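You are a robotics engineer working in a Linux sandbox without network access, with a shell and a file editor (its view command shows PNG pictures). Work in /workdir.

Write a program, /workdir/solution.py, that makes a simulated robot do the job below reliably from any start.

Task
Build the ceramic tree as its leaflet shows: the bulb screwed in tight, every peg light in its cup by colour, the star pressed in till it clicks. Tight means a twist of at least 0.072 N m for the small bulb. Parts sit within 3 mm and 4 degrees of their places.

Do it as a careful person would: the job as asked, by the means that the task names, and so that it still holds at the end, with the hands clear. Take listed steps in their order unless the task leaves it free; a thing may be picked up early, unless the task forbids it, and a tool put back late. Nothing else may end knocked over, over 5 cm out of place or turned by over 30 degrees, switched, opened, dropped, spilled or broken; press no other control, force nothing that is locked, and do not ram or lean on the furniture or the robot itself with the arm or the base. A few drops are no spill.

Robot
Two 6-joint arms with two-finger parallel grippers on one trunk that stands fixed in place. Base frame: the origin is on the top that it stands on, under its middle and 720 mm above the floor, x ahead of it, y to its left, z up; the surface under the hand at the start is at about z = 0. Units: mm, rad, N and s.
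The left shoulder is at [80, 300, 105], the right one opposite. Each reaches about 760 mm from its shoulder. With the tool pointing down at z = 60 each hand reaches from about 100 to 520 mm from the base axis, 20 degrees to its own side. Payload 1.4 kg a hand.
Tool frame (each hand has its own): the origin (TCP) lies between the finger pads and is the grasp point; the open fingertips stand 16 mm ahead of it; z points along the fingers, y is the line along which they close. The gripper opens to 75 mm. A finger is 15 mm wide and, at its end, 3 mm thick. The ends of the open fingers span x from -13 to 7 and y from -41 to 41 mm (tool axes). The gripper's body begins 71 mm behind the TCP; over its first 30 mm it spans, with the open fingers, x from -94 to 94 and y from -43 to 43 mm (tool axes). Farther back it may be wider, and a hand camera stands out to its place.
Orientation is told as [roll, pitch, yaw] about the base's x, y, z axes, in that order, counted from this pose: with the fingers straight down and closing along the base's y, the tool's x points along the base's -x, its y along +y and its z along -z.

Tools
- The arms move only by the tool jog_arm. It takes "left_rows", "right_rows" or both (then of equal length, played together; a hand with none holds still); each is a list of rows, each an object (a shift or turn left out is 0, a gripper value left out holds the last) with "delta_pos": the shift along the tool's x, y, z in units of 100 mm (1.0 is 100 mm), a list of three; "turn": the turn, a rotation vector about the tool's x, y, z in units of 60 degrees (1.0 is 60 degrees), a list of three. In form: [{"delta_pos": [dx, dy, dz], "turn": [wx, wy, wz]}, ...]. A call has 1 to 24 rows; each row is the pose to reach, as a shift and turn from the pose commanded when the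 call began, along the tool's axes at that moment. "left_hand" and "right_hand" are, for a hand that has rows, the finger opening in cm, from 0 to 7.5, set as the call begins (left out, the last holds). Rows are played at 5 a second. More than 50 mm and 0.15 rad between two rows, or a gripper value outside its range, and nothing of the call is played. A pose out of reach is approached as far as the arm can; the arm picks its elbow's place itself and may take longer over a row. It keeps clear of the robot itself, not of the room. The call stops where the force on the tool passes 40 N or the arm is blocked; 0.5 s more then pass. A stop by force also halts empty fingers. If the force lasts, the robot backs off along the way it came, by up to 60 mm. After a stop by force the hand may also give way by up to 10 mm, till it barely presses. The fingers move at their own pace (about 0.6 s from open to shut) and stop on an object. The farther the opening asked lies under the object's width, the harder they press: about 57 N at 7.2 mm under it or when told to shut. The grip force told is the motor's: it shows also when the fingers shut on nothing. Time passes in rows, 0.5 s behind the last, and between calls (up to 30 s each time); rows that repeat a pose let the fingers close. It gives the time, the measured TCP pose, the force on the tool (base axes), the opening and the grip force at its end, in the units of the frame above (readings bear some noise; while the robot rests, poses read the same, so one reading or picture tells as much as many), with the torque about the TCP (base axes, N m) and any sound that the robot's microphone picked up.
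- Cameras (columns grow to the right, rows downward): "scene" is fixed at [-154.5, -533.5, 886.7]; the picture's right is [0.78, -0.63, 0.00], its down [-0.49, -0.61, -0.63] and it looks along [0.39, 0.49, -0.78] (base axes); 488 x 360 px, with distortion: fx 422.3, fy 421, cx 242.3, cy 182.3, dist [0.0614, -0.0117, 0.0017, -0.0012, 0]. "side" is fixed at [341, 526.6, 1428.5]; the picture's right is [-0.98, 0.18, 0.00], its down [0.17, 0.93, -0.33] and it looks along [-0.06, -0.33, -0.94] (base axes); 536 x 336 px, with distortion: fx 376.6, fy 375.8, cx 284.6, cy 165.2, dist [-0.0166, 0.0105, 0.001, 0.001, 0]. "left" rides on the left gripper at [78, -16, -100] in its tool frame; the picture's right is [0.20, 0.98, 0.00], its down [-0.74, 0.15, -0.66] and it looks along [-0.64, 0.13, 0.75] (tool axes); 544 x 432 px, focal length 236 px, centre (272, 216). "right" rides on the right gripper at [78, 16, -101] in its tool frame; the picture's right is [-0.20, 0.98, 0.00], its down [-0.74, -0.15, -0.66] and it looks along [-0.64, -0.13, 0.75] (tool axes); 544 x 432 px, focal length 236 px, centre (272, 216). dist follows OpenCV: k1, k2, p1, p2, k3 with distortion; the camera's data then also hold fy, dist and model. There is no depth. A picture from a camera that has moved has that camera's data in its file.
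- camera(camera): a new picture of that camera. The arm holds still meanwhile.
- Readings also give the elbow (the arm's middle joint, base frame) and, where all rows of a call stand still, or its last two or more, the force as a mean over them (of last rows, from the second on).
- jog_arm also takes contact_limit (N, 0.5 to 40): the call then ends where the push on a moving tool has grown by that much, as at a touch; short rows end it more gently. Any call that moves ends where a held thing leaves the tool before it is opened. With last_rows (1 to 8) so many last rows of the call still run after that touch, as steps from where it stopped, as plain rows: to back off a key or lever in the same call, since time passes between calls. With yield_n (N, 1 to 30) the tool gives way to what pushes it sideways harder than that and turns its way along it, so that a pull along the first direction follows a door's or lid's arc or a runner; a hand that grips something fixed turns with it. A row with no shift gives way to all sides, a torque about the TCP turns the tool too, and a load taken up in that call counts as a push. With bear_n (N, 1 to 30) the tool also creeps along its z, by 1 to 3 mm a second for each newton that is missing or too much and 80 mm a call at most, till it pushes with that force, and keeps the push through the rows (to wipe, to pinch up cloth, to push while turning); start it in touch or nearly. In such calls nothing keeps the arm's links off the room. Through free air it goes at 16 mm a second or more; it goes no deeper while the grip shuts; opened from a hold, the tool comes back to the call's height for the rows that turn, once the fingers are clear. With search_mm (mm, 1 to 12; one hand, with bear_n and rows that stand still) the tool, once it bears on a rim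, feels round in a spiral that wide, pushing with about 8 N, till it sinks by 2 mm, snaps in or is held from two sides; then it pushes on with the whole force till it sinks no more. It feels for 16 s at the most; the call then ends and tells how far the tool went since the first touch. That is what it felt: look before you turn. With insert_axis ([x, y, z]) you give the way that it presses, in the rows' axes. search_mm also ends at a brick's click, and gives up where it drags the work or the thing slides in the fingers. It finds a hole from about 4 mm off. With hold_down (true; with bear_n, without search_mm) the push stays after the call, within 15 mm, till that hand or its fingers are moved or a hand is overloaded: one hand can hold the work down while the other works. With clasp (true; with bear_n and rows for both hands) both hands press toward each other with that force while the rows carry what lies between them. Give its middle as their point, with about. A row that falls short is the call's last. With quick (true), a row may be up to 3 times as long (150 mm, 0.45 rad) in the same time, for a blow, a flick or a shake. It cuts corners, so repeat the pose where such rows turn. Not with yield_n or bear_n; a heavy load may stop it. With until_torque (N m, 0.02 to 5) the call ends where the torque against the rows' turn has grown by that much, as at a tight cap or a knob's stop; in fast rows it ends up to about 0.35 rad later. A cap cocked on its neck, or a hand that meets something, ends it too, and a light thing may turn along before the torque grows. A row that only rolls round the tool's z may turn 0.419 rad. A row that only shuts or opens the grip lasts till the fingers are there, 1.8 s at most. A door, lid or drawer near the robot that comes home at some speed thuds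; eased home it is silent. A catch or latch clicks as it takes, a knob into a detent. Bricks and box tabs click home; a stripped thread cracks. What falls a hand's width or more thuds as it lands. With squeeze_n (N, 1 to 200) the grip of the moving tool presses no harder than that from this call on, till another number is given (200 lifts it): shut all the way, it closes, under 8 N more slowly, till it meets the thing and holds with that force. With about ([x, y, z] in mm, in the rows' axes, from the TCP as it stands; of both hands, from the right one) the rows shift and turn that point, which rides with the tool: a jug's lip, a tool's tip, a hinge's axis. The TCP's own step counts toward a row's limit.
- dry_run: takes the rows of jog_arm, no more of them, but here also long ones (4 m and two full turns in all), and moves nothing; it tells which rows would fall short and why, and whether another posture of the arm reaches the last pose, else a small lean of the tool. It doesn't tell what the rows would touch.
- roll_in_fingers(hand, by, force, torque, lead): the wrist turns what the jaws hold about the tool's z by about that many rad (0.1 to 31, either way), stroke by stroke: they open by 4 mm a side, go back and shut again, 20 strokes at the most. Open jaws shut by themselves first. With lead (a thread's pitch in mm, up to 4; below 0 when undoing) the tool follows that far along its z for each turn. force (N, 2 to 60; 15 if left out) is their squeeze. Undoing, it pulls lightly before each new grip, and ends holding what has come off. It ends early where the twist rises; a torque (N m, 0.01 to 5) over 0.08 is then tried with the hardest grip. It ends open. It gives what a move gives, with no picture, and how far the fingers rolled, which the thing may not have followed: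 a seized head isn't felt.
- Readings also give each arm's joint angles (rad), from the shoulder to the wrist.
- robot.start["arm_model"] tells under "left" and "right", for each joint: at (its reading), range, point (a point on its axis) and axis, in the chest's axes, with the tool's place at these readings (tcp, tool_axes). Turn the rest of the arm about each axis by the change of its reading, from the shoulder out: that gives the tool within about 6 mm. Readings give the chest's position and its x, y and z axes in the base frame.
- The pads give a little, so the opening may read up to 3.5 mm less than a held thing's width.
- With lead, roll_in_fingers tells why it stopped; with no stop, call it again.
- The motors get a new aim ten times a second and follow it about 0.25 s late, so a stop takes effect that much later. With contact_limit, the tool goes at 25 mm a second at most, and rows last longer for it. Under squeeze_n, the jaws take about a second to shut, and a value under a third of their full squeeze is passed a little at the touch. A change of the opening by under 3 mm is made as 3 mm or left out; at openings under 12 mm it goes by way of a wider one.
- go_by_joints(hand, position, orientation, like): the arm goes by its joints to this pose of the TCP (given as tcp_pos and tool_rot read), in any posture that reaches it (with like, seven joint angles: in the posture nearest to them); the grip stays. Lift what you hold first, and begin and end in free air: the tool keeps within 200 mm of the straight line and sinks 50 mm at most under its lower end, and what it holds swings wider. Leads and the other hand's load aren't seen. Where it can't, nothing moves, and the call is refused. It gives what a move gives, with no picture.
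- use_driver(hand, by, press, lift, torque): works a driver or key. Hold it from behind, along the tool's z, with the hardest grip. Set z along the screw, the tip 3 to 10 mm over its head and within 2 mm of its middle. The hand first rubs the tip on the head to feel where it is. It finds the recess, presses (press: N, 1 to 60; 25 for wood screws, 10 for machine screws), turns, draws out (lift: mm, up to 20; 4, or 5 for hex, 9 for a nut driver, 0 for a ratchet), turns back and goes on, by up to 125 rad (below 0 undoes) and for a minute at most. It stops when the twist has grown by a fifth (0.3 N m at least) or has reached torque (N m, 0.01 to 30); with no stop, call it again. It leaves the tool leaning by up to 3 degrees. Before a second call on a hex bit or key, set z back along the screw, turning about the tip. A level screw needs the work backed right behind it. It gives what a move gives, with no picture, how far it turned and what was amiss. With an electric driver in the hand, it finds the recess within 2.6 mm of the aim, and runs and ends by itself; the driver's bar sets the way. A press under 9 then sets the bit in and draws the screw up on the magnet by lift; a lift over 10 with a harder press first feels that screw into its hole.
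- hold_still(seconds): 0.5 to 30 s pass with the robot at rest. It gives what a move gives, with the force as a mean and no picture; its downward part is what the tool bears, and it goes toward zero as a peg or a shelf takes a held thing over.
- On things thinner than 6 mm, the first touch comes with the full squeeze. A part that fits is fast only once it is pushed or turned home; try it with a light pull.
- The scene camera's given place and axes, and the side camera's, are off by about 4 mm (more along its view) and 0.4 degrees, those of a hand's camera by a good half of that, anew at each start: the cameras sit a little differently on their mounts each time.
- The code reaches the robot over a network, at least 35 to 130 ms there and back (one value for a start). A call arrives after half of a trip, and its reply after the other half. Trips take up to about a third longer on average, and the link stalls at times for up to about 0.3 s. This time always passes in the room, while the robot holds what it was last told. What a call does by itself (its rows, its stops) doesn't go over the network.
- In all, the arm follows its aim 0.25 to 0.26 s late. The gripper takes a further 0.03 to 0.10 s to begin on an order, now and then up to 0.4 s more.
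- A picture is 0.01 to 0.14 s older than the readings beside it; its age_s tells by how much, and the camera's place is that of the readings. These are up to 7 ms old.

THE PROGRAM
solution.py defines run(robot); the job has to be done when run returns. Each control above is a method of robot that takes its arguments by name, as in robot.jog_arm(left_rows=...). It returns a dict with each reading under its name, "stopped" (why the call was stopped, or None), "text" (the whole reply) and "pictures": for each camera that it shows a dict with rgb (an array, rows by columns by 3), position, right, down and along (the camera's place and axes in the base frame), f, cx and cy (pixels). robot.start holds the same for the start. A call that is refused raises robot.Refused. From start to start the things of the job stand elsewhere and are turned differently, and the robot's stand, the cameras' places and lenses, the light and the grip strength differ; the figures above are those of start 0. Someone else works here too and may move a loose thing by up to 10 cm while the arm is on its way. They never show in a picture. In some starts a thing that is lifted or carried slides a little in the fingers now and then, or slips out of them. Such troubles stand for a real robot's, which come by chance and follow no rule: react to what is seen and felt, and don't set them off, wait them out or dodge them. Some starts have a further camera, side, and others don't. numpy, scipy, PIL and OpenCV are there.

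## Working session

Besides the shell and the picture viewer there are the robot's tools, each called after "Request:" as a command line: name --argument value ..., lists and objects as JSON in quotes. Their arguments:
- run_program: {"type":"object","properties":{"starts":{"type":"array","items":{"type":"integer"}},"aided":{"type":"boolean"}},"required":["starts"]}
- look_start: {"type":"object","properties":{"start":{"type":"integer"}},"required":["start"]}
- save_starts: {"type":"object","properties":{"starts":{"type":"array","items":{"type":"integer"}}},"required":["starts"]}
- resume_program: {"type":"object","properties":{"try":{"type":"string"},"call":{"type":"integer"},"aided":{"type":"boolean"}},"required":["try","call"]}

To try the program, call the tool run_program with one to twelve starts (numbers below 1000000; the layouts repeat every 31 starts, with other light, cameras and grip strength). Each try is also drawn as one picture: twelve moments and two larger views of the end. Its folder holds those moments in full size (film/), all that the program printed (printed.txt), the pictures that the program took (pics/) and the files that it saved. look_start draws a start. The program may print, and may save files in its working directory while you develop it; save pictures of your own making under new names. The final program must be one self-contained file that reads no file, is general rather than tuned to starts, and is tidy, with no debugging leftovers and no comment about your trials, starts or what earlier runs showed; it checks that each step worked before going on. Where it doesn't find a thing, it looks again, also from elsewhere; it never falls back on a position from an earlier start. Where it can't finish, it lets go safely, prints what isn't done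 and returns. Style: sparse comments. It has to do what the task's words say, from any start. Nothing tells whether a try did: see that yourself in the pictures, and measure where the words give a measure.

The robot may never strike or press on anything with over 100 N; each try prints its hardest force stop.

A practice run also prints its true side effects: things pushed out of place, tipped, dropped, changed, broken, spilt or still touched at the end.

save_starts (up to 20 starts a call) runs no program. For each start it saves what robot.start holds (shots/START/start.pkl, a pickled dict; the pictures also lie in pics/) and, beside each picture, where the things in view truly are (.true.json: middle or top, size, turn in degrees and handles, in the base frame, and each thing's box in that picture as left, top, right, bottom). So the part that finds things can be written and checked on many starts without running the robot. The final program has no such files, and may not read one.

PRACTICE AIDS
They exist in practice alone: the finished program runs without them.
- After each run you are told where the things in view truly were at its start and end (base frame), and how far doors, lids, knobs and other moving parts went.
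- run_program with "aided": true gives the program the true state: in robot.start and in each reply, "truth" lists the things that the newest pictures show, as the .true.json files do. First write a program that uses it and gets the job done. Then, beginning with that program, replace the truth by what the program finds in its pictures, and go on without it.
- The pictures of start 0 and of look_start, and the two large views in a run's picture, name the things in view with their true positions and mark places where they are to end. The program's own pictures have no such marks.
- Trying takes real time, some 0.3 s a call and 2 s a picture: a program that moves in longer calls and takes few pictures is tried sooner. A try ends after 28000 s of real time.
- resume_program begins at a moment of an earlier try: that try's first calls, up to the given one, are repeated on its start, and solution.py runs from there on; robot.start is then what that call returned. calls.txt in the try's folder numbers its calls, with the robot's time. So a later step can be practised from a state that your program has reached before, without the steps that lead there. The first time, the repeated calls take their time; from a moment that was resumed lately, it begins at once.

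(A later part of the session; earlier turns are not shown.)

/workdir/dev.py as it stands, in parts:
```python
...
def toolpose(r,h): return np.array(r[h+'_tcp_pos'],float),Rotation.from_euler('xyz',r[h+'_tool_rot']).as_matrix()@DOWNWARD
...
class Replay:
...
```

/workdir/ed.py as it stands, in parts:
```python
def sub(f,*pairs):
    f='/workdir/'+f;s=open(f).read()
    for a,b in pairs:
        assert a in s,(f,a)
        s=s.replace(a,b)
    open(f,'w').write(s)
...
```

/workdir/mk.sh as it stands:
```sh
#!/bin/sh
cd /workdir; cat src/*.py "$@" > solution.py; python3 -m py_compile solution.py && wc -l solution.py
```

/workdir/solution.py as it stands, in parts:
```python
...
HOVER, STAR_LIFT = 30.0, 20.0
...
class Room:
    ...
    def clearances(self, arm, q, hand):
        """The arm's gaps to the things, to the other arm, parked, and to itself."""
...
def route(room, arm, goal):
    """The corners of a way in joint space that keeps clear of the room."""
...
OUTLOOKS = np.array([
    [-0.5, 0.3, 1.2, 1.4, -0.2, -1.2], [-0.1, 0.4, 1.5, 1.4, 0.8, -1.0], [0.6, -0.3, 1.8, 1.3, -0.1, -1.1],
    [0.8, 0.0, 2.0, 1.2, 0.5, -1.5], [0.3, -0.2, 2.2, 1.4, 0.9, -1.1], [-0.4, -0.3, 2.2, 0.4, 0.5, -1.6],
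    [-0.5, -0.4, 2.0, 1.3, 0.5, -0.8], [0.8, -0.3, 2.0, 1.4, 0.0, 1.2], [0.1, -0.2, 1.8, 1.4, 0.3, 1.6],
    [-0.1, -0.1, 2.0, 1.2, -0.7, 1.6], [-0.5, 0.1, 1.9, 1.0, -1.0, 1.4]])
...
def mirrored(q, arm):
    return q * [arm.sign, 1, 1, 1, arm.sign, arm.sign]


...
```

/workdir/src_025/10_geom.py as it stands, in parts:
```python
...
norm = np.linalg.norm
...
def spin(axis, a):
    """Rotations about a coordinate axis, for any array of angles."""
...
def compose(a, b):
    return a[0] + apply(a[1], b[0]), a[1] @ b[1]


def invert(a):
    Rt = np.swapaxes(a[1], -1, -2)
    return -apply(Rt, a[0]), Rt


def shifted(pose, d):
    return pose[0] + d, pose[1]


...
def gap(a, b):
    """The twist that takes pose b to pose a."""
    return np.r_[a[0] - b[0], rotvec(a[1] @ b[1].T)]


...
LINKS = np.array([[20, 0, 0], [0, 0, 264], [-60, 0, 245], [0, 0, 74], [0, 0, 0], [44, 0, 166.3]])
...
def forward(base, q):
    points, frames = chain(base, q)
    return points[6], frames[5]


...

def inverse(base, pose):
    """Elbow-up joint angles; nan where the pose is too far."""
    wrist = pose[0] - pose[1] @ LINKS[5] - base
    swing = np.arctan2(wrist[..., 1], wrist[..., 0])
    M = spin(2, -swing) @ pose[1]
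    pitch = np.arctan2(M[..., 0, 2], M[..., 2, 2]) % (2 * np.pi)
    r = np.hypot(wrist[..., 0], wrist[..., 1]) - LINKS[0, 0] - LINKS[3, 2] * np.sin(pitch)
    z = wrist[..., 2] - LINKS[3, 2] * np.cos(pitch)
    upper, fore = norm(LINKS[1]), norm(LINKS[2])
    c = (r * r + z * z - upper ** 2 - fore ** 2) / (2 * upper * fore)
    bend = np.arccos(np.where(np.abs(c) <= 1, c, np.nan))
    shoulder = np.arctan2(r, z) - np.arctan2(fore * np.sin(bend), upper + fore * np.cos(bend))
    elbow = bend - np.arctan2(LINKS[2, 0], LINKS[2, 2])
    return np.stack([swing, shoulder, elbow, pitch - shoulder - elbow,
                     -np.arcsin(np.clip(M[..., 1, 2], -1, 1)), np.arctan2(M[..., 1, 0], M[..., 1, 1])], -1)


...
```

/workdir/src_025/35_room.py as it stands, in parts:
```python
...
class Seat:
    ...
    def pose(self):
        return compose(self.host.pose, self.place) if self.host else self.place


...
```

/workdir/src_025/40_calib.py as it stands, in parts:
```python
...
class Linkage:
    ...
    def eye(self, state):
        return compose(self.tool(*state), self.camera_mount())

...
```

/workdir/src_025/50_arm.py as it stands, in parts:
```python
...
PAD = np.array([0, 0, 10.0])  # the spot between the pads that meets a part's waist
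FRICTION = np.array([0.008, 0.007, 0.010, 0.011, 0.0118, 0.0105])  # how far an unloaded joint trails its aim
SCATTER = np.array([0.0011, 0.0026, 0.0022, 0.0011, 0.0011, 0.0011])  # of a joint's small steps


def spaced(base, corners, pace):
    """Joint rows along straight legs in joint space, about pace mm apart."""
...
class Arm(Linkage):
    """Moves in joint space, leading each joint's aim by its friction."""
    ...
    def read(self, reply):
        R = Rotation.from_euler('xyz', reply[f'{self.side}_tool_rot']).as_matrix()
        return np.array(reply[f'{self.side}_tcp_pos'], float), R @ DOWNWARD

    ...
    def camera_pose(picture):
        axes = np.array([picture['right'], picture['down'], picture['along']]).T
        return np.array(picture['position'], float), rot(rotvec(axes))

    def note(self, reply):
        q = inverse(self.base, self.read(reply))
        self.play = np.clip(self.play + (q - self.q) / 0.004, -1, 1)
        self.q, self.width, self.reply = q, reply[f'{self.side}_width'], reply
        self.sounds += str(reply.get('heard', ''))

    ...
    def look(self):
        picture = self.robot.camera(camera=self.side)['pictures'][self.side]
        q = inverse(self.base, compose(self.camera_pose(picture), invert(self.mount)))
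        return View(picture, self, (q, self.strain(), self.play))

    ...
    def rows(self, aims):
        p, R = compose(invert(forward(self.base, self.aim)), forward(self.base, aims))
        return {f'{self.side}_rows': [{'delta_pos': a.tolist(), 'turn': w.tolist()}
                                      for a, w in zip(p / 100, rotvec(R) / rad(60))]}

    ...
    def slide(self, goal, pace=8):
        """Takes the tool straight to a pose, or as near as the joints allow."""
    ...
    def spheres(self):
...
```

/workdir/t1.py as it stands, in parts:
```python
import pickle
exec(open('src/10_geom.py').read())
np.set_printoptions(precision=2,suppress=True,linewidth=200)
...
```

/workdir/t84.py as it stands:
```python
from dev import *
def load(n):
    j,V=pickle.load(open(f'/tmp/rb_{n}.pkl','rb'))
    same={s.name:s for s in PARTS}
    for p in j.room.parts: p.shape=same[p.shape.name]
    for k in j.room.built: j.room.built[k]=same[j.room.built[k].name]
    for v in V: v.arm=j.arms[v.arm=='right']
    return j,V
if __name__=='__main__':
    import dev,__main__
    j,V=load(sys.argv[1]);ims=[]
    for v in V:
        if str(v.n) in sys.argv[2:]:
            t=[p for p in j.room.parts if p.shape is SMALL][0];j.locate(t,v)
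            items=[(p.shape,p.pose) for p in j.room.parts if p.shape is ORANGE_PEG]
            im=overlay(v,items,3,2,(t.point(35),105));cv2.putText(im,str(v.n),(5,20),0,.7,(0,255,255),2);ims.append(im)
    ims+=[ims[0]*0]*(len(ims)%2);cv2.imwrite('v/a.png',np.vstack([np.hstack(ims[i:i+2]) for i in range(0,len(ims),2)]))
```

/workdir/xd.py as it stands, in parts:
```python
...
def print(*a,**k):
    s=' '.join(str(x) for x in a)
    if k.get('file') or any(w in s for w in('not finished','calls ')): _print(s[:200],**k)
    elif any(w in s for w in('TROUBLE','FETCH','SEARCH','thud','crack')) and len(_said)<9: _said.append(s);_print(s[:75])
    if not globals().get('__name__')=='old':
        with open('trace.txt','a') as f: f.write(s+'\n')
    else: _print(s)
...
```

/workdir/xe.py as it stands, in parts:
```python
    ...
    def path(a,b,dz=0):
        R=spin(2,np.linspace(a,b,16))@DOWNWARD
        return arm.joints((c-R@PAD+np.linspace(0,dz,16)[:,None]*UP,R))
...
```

```bash
cd /workdir; ./mk.sh; diff final_025.py solution.py; awk 'length>120' solution.py | wc -l; python -m pyflakes solution.py 2>&1 | head; grep -n -i -E "truth|pickle|open\(|debug|start [0-9]" solution.py
```

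```text
2017 solution.py
1373a1374,1379
> def astray(tier):
>     """How far a seated tier is off its place: in mm or in degrees, whichever is more."""
>     off = gap(tier.seat.pose(), tier.pose)
>     return max(norm(off[:2]), np.degrees(abs(off[5])))
> 
> 
1437c1443,1444
<                     part.lost = value < 0.3
---
>                     others = [other for other in self.room.known(part.shape) if other.sure and other is not part]
>                     part.lost = value < 0.3 or self.room.gap_at(part.point(part.shape.middle), others) < 0
1469,1470c1476,1477
<     def locate(self, host, view):
<         """Where a picture shows a seat's host to be. What stands on a tier moves with it."""
---
>     def locate(self, host, *views):
>         """Where pictures show a seat's host to be. What stands on a tier moves with it."""
1472,1473c1479,1480
<         pose = fit(host.shape, host.pose, [view], np.diag([1, 1, 0.7, 0.004, 0.004, 0.03 if tier else 0.003]))
<         if agreement(host.shape, pose, view)[0] < 25:
---
>         pose = fit(host.shape, host.pose, views, np.diag([1, 1, 0.7, 0.004, 0.004, 0.03 if tier else 0.003]))
>         if sum(agreement(host.shape, pose, view)[0] for view in views) < 25:
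1508a1516,1522
>     def close_looks(self, part):
>         views = []
>         for arm, q in vantages(self.room, part.point(part.shape.middle), part.shape.radius):
>             self.travel(arm, q)
>             views.append(self.look(arm))
>         return views
> 
1511c1525
<         shape, point, views = part.shape, part.point(part.shape.middle), []
---
>         shape, point = part.shape, part.point(part.shape.middle)
1517,1519c1531
<         for arm, q in vantages(self.room, point, shape.radius):
<             self.travel(arm, q)
<             views.append(self.look(arm))
---
>         views = self.close_looks(part)
1527a1540,1555
>     def scrutinise(self, light):
>         """Looks at a light on the tree from close by; if it leans in its cup it counts as loose, if gone as lost."""
>         shape, views, pivot = light.shape, self.close_looks(light), carry(-PEG_STEM * UP)
> 
>         def score(pose):
>             return credit(self.room, shape, pose, views, light) or 0
> 
>         self.locate(light.seat.host, *views)
>         value = credit(self.room, shape, light.pose, views, light)
>         if value is not None:
>             leans = [nudged(light.pose, pivot @ np.r_[2.5 * UP, 0.4 * heading(a)]) for a in rad(np.arange(0, 360, 45))]
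>             pose = fit(shape, max(leans, key=score), views, pivot @ np.diag([0.7, 0.7, 1.5, 0.1, 0.1, 0.1]))
>             light.lost = max(value, score(pose)) < 0.4
>             if value < 0.65 and score(pose) > max(value + 0.15, 0.4) and angle(pose[1][:, 2]) > rad(14):
>                 light.pose, light.seat = pose, None
> 
1529c1557
<         """Looks the tree over; a light that doesn't show in its cup counts as lost."""
---
>         """Looks the tree over, and more closely at the lights that don't show well."""
1531,1532c1559,1564
<         for part in self.room.parts:
<             if part.seat in self.room.built and isinstance(part.seat.host.shape, Tier):
---
>         fitted = [part for part in self.room.parts if part.seat in self.room.built]
>         for part in fitted:
>             if isinstance(part.shape, Tier):
>                 self.locate(part, *views)
>         for part in fitted:
>             if isinstance(part.seat.host.shape, Tier):
1534a1567,1568
>                 if part.shape is not STAR and (value or 0) < 0.68:
>                     self.scrutinise(part)
1588c1622,1623
<     def release(self, arm):
---
>     def release(self, arm, roomy=False):
>         """Lets go and lifts the hand; where there is room, it opens wide and draws back."""
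1592,1593c1627,1628
<         arm.grip(max(part.shape.width, arm.width) + SPARE, part.shape.squeeze, 6)
<         arm.slide(shifted(arm.pose(), HOVER * UP))
---
>         arm.grip(max(part.shape.width, arm.width) + SPARE * (3 if roomy else 1), part.shape.squeeze, 6)
>         arm.slide(shifted(arm.pose(), HOVER * (-arm.pose()[1][:, 2] if roomy else UP)))
1597c1632
<         lift = part.seat.lift if part.seat else HOVER
---
>         lift, axis = part.seat.lift if part.seat else HOVER, part.pose[1][:, 2]
1599a1635,1636
>         if isinstance(part.shape, Lamp) and rad(12) < angle(axis) < rad(45):  # it leans in a hole
>             arm.slide(shifted(arm.pose(), 6 * axis), 3)
1672c1709
<         self.check(arm, self.release(arm), seat)
---
>         self.check(arm, self.release(arm, part.shape is STAR and seat in self.room.built), seat)
1687c1724
<             if sunk > depth and norm(drift) < 3.2:
---
>             if sunk > depth and norm(drift) < (3.2 if isinstance(arm.held.shape, Lamp) else 7):
1796a1834,1836
>         for part, seat in itertools.product(parts, seats):
>             if norm(part.pose[0] - seat.pose()[0]) < 12:  # what is stuck in a seat has to come out first
>                 parts, seats = [part], [seat]
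1851,1852c1891
<             seat, off = tier.seat, gap(tier.seat.pose(), tier.pose)
<             if norm(off[:2]) < 1.8 and abs(off[5]) < rad(1.8):
---
>             if astray(tier) < 1.8:
1858c1897
<             arm, self.target = self.arms[side], seat
---
>             arm, seat, self.target = self.arms[side], tier.seat, tier.seat
1924a1964,1980
>     def touch_up(self, top):
>         """Looks the tree over and puts right what has shifted, till all of it sits."""
>         room = self.room
>         for last in (False, False, True):
>             self.insist(self.inspect)
>             missing = [shape for shape in dict.fromkeys(PARTS) if room.empty_seats(shape)]
>             askew = room.filling(top) is None or astray(room.filling(top)) > 3.2
>             if last or not (missing or askew):
>                 break
>             if askew:
>                 self.insist(self.stack, SMALL, top)
>             for shape in missing:
>                 self.install(shape, room.empty_seats(shape))
>         for seat, shape in room.built.items():
>             if room.filling(seat) is None or isinstance(shape, Tier) and astray(room.filling(seat)) > 4:
>                 raise Trouble(f'the {shape.name} does not sit right')
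> 
1935c1991
<         stand, lights = self.room.stand, []
---
>         stand = self.room.stand
1945d2000
<                 lights.append((peg, [cup for cup, wanted in zip(cups, pegs) if wanted is peg]))
1947c2002
<                     self.install(*lights[-1])
---
>                     self.install(peg, [cup for cup, wanted in zip(cups, pegs) if wanted is peg])
1950,1952c2005
<         self.insist(self.inspect)
<         for peg, cups in lights:
<             self.install(peg, cups)
---
>         self.touch_up(seat)
0
python3.13: No module named pyflakes
```

```bash
cd /workdir; export OMP_NUM_THREADS=1 OPENBLAS_NUM_THREADS=1; cat > t91.py <<'EOF'
from t84 import *
j,V=load('1253');a=j.arms[1];ims=[]
for n in (870,873,971,974,1046,1053):
    p=json.load(open(f'runs/025_start1253/pics/{n}_right.json'));T=compose(a.camera_pose(p),invert(a.mount))
    print(n,compose(T,(PAD,np.eye(3)))[0].round(1),T[1][:,2],T[1][:,1],inverse(a.base,T))
    im=cv2.imread(f'runs/025_start1253/pics/{n}_right.png')[:300,110:430];im=cv2.resize(im,None,fx=1.3,fy=1.3,interpolation=cv2.INTER_CUBIC);cv2.putText(im,str(n),(5,20),0,.7,(0,255,255),2);ims.append(im)
cv2.imwrite('v/a.png',np.vstack([np.hstack(ims[:3]),np.hstack(ims[3:])]))
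EOF
python t91.py; python - <<'EOF'
import re
for n in (1253,1259,1265):
    L=[l.split() for l in open(f'/workdir/runs/025_start{n}/calls.txt')];L=[l for l in L if l[0].isdigit()]
    t=[float(l[1]) for l in L];print(n,' '.join('CAM' if l[3]=='camera' else 'GO' if 'go_' in l[3] else f'{b-a:.1f}' for l,a,b in list(zip(L[1:],t,t[1:]))[-(200 if n==1253 else 165 if n==1259 else 100):]))
EOF
```

```text
870 [296.2 129.8 251.5] [-0.051  0.7   -0.713] [-0.998 -0.01   0.061] [ 0.94   0.581  0.636  1.281 -0.471 -0.457]
873 [294.5 128.1 244.5] [-0.062  0.689 -0.722] [-0.997 -0.009  0.076] [ 0.939  0.572  0.673  1.273 -0.474 -0.455]
971 [297.9 129.9 240.4] [-0.063  0.688 -0.723] [-0.997 -0.005  0.082] [ 0.935  0.586  0.668  1.268 -0.477 -0.453]
974 [298.2 130.  244.2] [-0.058  0.693 -0.719] [-0.997 -0.004  0.076] [ 0.934  0.586  0.655  1.272 -0.476 -0.452]
1046 [300.9 136.  227.7] [-0.116  0.653 -0.749] [-0.992 -0.032  0.126] [ 0.93     nan    nan    nan -0.504 -0.482]
1053 [301.3 135.6 248.2] [-0.1    0.704 -0.704] [-0.992 -0.016  0.125] [ 0.917  0.715  0.413  1.398 -0.532 -0.445]
1253 2.9 3.0 3.1 CAM 2.1 1.7 CAM 1.2 2.0 2.0 2.4 2.5 1.0 1.0 1.0 1.0 1.0 0.9 1.0 2.0 2.0 2.4 1.9 2.0 1.0 1.0 0.9 1.0 1.0 1.2 1.9 2.1 2.4 2.0 0.9 1.0 1.0 1.2 1.0 0.9 1.1 1.8 2.0 2.3 2.0 2.0 1.0 0.9 1.1 1.0 1.0 1.0 1.9 2.0 2.4 2.8 2.5 1.0 1.0 0.9 1.2 1.0 1.8 2.7 2.0 2.5 1.0 1.2 1.0 0.9 1.0 1.0 1.0 2.2 2.1 2.4 1.8 0.9 1.1 2.0 1.9 1.1 1.0 1.8 1.8 2.0 2.4 1.9 2.8 1.2 1.0 1.2 0.9 1.0 2.0 1.8 1.9 2.5 2.5 2.2 2.3 1.6 CAM 2.0 1.7 CAM 1.2 1.0 0.9 1.0 1.0 1.0 0.9 2.0 2.0 2.4 3.0 2.6 0.9 1.0 1.0 1.0 0.9 1.0 2.2 2.0 2.4 1.8 2.6 1.0 0.9 1.0 1.0 1.0 1.1 1.8 2.0 2.6 2.2 1.8 2.0 0.9 1.2 1.0 1.0 2.7 2.0 2.5 2.9 2.6 0.9 1.0 1.0 1.0 1.0 1.0 2.2 2.1 2.3 2.8 2.4 1.0 0.9 2.0 1.8 0.9 2.0 2.1 2.0 2.0 0.9 1.0 1.4 1.3 1.4 CAM 1.0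 1.3 1.2 1.3 1.8 2.6 CAM CAM 3.2 3.0 CAM 3.2 4.1 2.0 CAM 2.2 2.2 2.0 2.7 CAM 3.9 3.7 CAM 4.9
1259 1.0 2.0 0.9 1.2 1.0 1.0 1.0 CAM 2.0 1.0 CAM 1.2 1.1 0.9 1.0 1.8 1.0 1.0 2.2 2.1 2.6 2.6 2.0 0.9 1.0 1.0 1.8 1.8 1.0 2.4 2.0 2.4 2.3 2.6 1.1 1.0 1.0 1.0 1.0 1.0 2.0 2.0 2.3 1.8 2.0 1.0 2.0 1.0 2.0 0.9 1.6 2.0 2.1 2.6 2.2 2.6 1.8 1.6 1.8 2.0 1.5 1.0 2.0 2.0 2.4 1.8 2.2 2.0 1.8 0.9 1.0 1.0 2.0 1.8 2.2 1.1 0.9 1.0 1.0 1.0 1.0 1.0 2.4 2.1 2.4 2.8 2.6 1.1 1.0 1.0 1.8 1.0 1.0 1.8 1.9 2.4 1.8 2.2 1.7 1.2 1.0 1.0 1.0 1.0 1.9 2.0 2.8 2.2 1.9 CAM 1.2 1.0 0.9 1.1 1.0 0.9 1.0 2.4 2.0 2.4 1.8 2.0 1.7 1.0 1.8 1.0 1.0 1.2 2.2 2.0 2.3 2.6 2.6 2.2 1.0 1.8 1.0 2.0 1.0 2.0 2.0 1.7 1.6 1.6 1.4 1.4 1.4 1.6 CAM 1.1 1.8 2.4 CAM CAM 3.3 3.2 CAM 3.3 4.8 CAM 4.0 CAM 4.8 CAM 4.9
1265 3.0 3.3 CAM 2.2 1.7 CAM 1.2 0.9 1.1 0.9 1.0 1.0 0.9 1.8 2.0 2.1 2.6 0.9 1.0 1.0 0.9 1.0 1.0 1.0 2.0 1.9 2.2 1.9 2.0 1.0 0.9 1.0 1.0 0.9 1.0 2.0 1.9 2.2 2.6 1.0 1.0 1.0 0.9 1.0 0.9 2.0 2.0 2.2 1.9 1.8 0.9 1.0 2.0 1.9 1.0 1.0 1.9 2.0 2.1 2.6 2.0 0.9 1.2 1.0 0.9 1.0 1.0 2.3 2.0 2.1 1.0 2.0 1.9 1.8 1.0 1.6 1.4 1.3 1.4 1.6 CAM 1.2 1.0 0.9 1.0 1.8 2.6 CAM CAM 3.0 3.2 CAM 3.2 4.8 CAM 4.0 CAM 4.8 CAM 4.8
```

View /workdir/v/a.png

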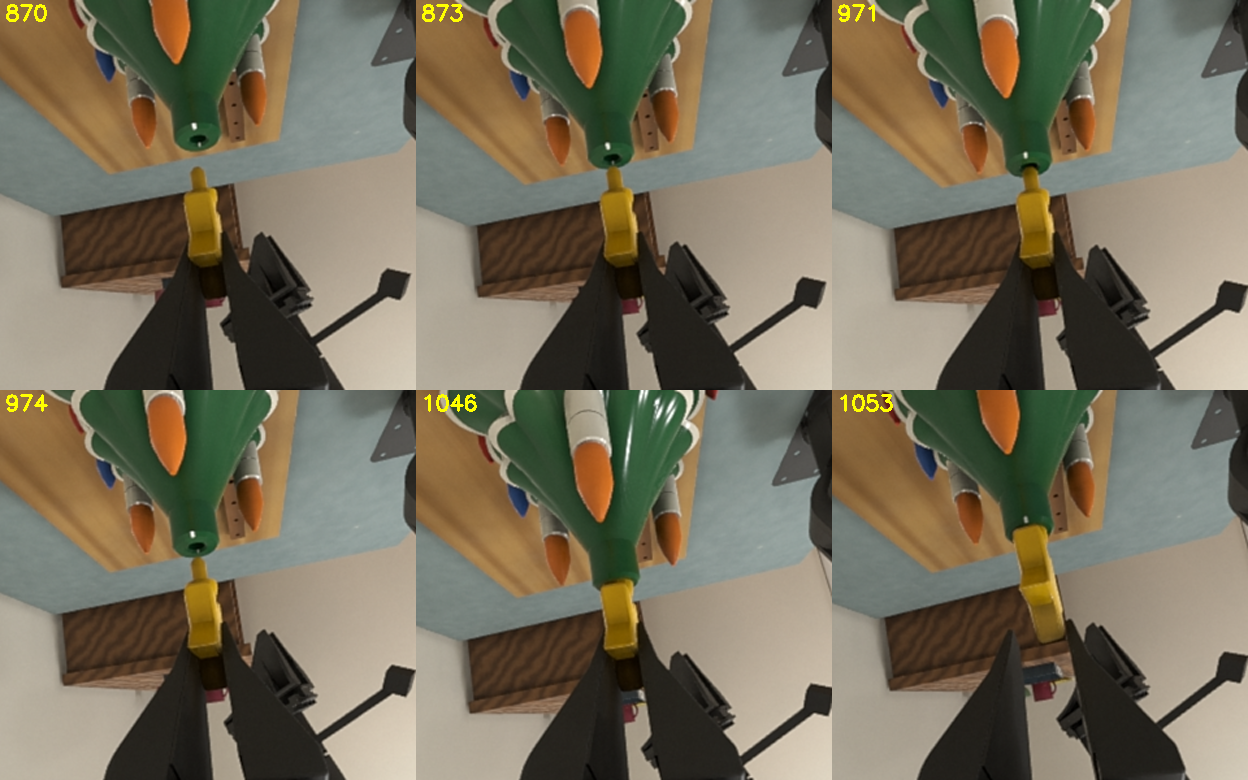

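```bash
cd /workdir; export OMP_NUM_THREADS=1 OPENBLAS_NUM_THREADS=1; cat > t92.py <<'EOF'
from t84 import *
j,V=load('1253');a=j.arms[1]
def cval(base,pose):
    wrist = pose[0] - pose[1] @ LINKS[5] - base
    swing = np.arctan2(wrist[..., 1], wrist[..., 0]);M = spin(2, -swing) @ pose[1]
    pitch = np.arctan2(M[..., 0, 2], M[..., 2, 2]) % (2 * np.pi)
    r = np.hypot(wrist[..., 0], wrist[..., 1]) - LINKS[0, 0] - LINKS[3, 2] * np.sin(pitch);z = wrist[..., 2] - LINKS[3, 2] * np.cos(pitch)
    return np.hypot(r,z)-norm(LINKS[1])-norm(LINKS[2])
for n in (870,873,971,974,1046,1053):
    p=json.load(open(f'runs/025_start1253/pics/{n}_right.json'));T=compose(a.camera_pose(p),invert(a.mount));print(n,cval(a.base,T).round(2))
s=pickle.load(open('shots/1253/start.pkl','rb'));print(s['arm_model']['right']['range'],s['arm_model']['right']['at'])
# the least elbow angle read in recorded runs, against mine
import re
for d in sorted(glob.glob('runs/024_*')):
    R=Replay(d);a=Arm(R,'right');rows=[]
    for i,(n,k,o) in enumerate(R.log):
        if isinstance(o,dict) and 'right_joint angles' in o:
            for h in('left','right'):
                e=o[h+'_joint angles'][3]
                if e<0.56 and h+'_rows' in k: rows.append((i+1,h[0],e,round(float(inverse(a.base*[1,1 if h=='right' else -1,1],toolpose(o,h))[2]),3)))
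    print(d,len(rows),sorted(rows,key=lambda r:r[2])[:4])
EOF
python t92.py
```

```text
870 -10.08
873 -12.02
971 -11.74
974 -11.04
1046 0.54
1053 -1.93
[[-2.58309, 3.01942], [-1.53589, 2.05949], [0.0, 0.0], [0.03491, 3.05433], [-1.53589, 1.53589], [0.03491, 3.10669], [-2.05949, 2.05949]] [0.00803, 0.44209, 0.0, 1.28456, 1.42332, 1.55823, 0.01326]
runs/024_start102 1 [(921, 'r', 0.442, 0.448)]
runs/024_start103 23 [(799, 'r', 0.422, 0.404), (798, 'r', 0.449, 0.447), (793, 'r', 0.456, 0.451), (797, 'r', 0.456, 0.44)]
runs/024_start104 0 []
runs/024_start105 1 [(732, 'r', 0.468, 0.47)]
runs/024_start109 1 [(732, 'r', 0.538, 0.528)]
runs/024_start119 0 []
runs/024_start141 1 [(1380, 'r', 0.438, 0.436)]
runs/024_start96 2 [(808, 'r', 0.45, 0.468), (746, 'r', 0.506, 0.513)]
```

```bash
cd /workdir; export OMP_NUM_THREADS=1 OPENBLAS_NUM_THREADS=1; cat > e3.py <<'EOF'
from ed import sub
sub('src/10_geom.py',
('''def inverse(base, pose):
    """Elbow-up joint angles; nan where the pose is too far."""
''','''def inverse(base, pose, least_bend=None):
    """Elbow-up joint angles; nan where the pose is too far, unless the elbow is given a least bend."""
'''),
('''    bend = np.arccos(np.where(np.abs(c) <= 1, c, np.nan))
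''','''    if least_bend is not None:
        c = np.minimum(c, np.cos(least_bend))
    bend = np.arccos(np.where(np.abs(c) <= 1, c, np.nan))
'''))
sub('src/50_arm.py',
('''        q = inverse(self.base, self.read(reply))
''','''        q = inverse(self.base, self.read(reply), STRETCHED)
'''),
('''compose(self.camera_pose(picture), invert(self.mount)))''','''compose(self.camera_pose(picture), invert(self.mount)), 0)'''),
('''  # of a joint's small steps
''','''  # of a joint's small steps
STRETCHED = 0.17  # the elbow's bend at the end of its range
'''))
EOF
python e3.py; python - <<'EOF'
import sys; sys.path.insert(0,'/workdir')
from t84 import *
j,V=load('1253');a=j.arms[1];room=j.room
p=json.load(open('runs/025_start1253/pics/1046_right.json'));T=compose(a.camera_pose(p),invert(a.mount))
for b in (0,STRETCHED):
    q=inverse(a.base,T,b);print(q,gap(forward(a.base,q),T))
# the way out from the star, as planned now
for n in ('1263','1253','1265','1254','1262'):
    j,V=load(n);a=j.arms[1];room=j.room;v=[v for v in V if v.arm is a][-4]
    p=json.load(open(f'runs/025_start{n}/pics/{v.n}_right.json'));a.q=a.aim=inverse(a.base,compose(a.camera_pose(p),invert(a.mount)),STRETCHED);a.play=np.zeros(6);a.width=47.6
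    out=[]
    a.glide=lambda path,*k:out.extend(path)
    a.slide(shifted(a.pose(),-HOVER*a.pose()[1][:,2]))
    g=[room.clearances(a,q,a.spheres()).min() for q in [a.q,*out]];a.q=out[-1]
    cs=route(room,a,mirrored(OUTLOOKS[6],a))
    print(n,np.round(g,1),out[-1],min(room.clearances(a,q,a.spheres()).min() for q in spaced(a.base,[a.q,*cs],5)).round(1))
EOF
./mk.sh; awk 'length>120' solution.py | wc -l; cp solution.py final_030.py; md5sum solution.py
```

```text
[ 0.93   0.836  0.24   1.521 -0.504 -0.482] [-0.238 -0.32  -0.361 -0.     0.    -0.   ]
[ 0.93   0.752  0.41   1.434 -0.504 -0.482] [-1.064 -1.427 -1.61  -0.     0.    -0.   ]
1263 [14.5 14.4 14.4 14.4] [ 0.913  0.567  0.514  1.505 -0.4   -0.601] 14.8
1253 [10.4 10.3 10.1] [ 0.899  0.688  0.43   1.463 -0.521 -0.5  ] 10.4
1265 [16.7 16.6 16.6 16.8] [ 0.915  0.553  0.541  1.505 -0.411 -0.549] 16.3
1254 [14.6 14.5 14.5] [ 1.074  0.365  0.948  1.124 -0.311 -0.339] 14.5
1262 [15.  15.1 15.1 14.8] [ 0.879  0.531  0.596  1.505 -0.427 -0.538] 15.4
2020 solution.py
0
fc83fe8dcbf7a092ee7e0f7e93d2390d  solution.py
```

```bash
cd /workdir && md5sum solution.py final_030.py && wc -l solution.py && python -c "import ast;ast.parse(open('solution.py').read())" && ls
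```

```text
fc83fe8dcbf7a092ee7e0f7e93d2390d  solution.py
fc83fe8dcbf7a092ee7e0f7e93d2390d  final_030.py
2020 solution.py
__pycache__
an1.py
b1.py
base0.py
body.py
cal.py
cal2.py
cal3.py
cal4.py
calres.pkl
calres2.pkl
chroma.pkl
close.pkl
close2.pkl
col.py
crop.py
dev.py
dev_028.py
e1.py
e2.py
e3.py
e4.py
e5.py
ed.py
final_025.py
final_030.py
geo1.py
geo2.py
geo3.py
held13.pkl
kin.py
kp.py
lite.py
mem.txt
mk.sh
mkrb.py
mkres.py
mont.py
moves.pkl
o1.txt
o2.txt
pics
rebuild.py
rect.py
runs
s.sh
selfc.pkl
shots
sim.py
solution.py
src
src_012
src_018
src_021
src_023
src_025
start0
states
t1.py
t10.py
t11.py
t12.py
t13.py
t14.py
t15.py
t16.py
t17.py
t18.py
t19.py
t2.py
t20.py
t21.py
t22.py
t23.py
t24.py
t25.py
t26.py
t27.py
t28.py
t29.py
t3.py
t30.py
t31.py
t32.py
t33.py
t34.py
t35.py
t36.py
t37.py
t38.py
t39.py
t4.py
t40.py
t41.py
t42.py
t43.py
t44.py
t45.py
t46.py
t47.py
t48.py
t49.py
t5.py
t50.py
t51.py
t52.py
t53.py
t54.py
t55.py
t56.py
t57.py
t58.py
t59.py
t6.py
t60.py
t61.py
t62.py
t63.py
t64.py
t65.py
t66.py
t67.py
t68.py
t7.py
t8.py
t80.py
t81.py
t82.py
t83.py
t84.py
t85.py
t86.py
t87.py
t88.py
t89.py
t9.py
t90.py
t91.py
t92.py
tab.py
tail.py
v
xa.py
xb.py
xd.py
xe.py
xk.py
xp.py
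xq.py
xr.py
xs.py
```

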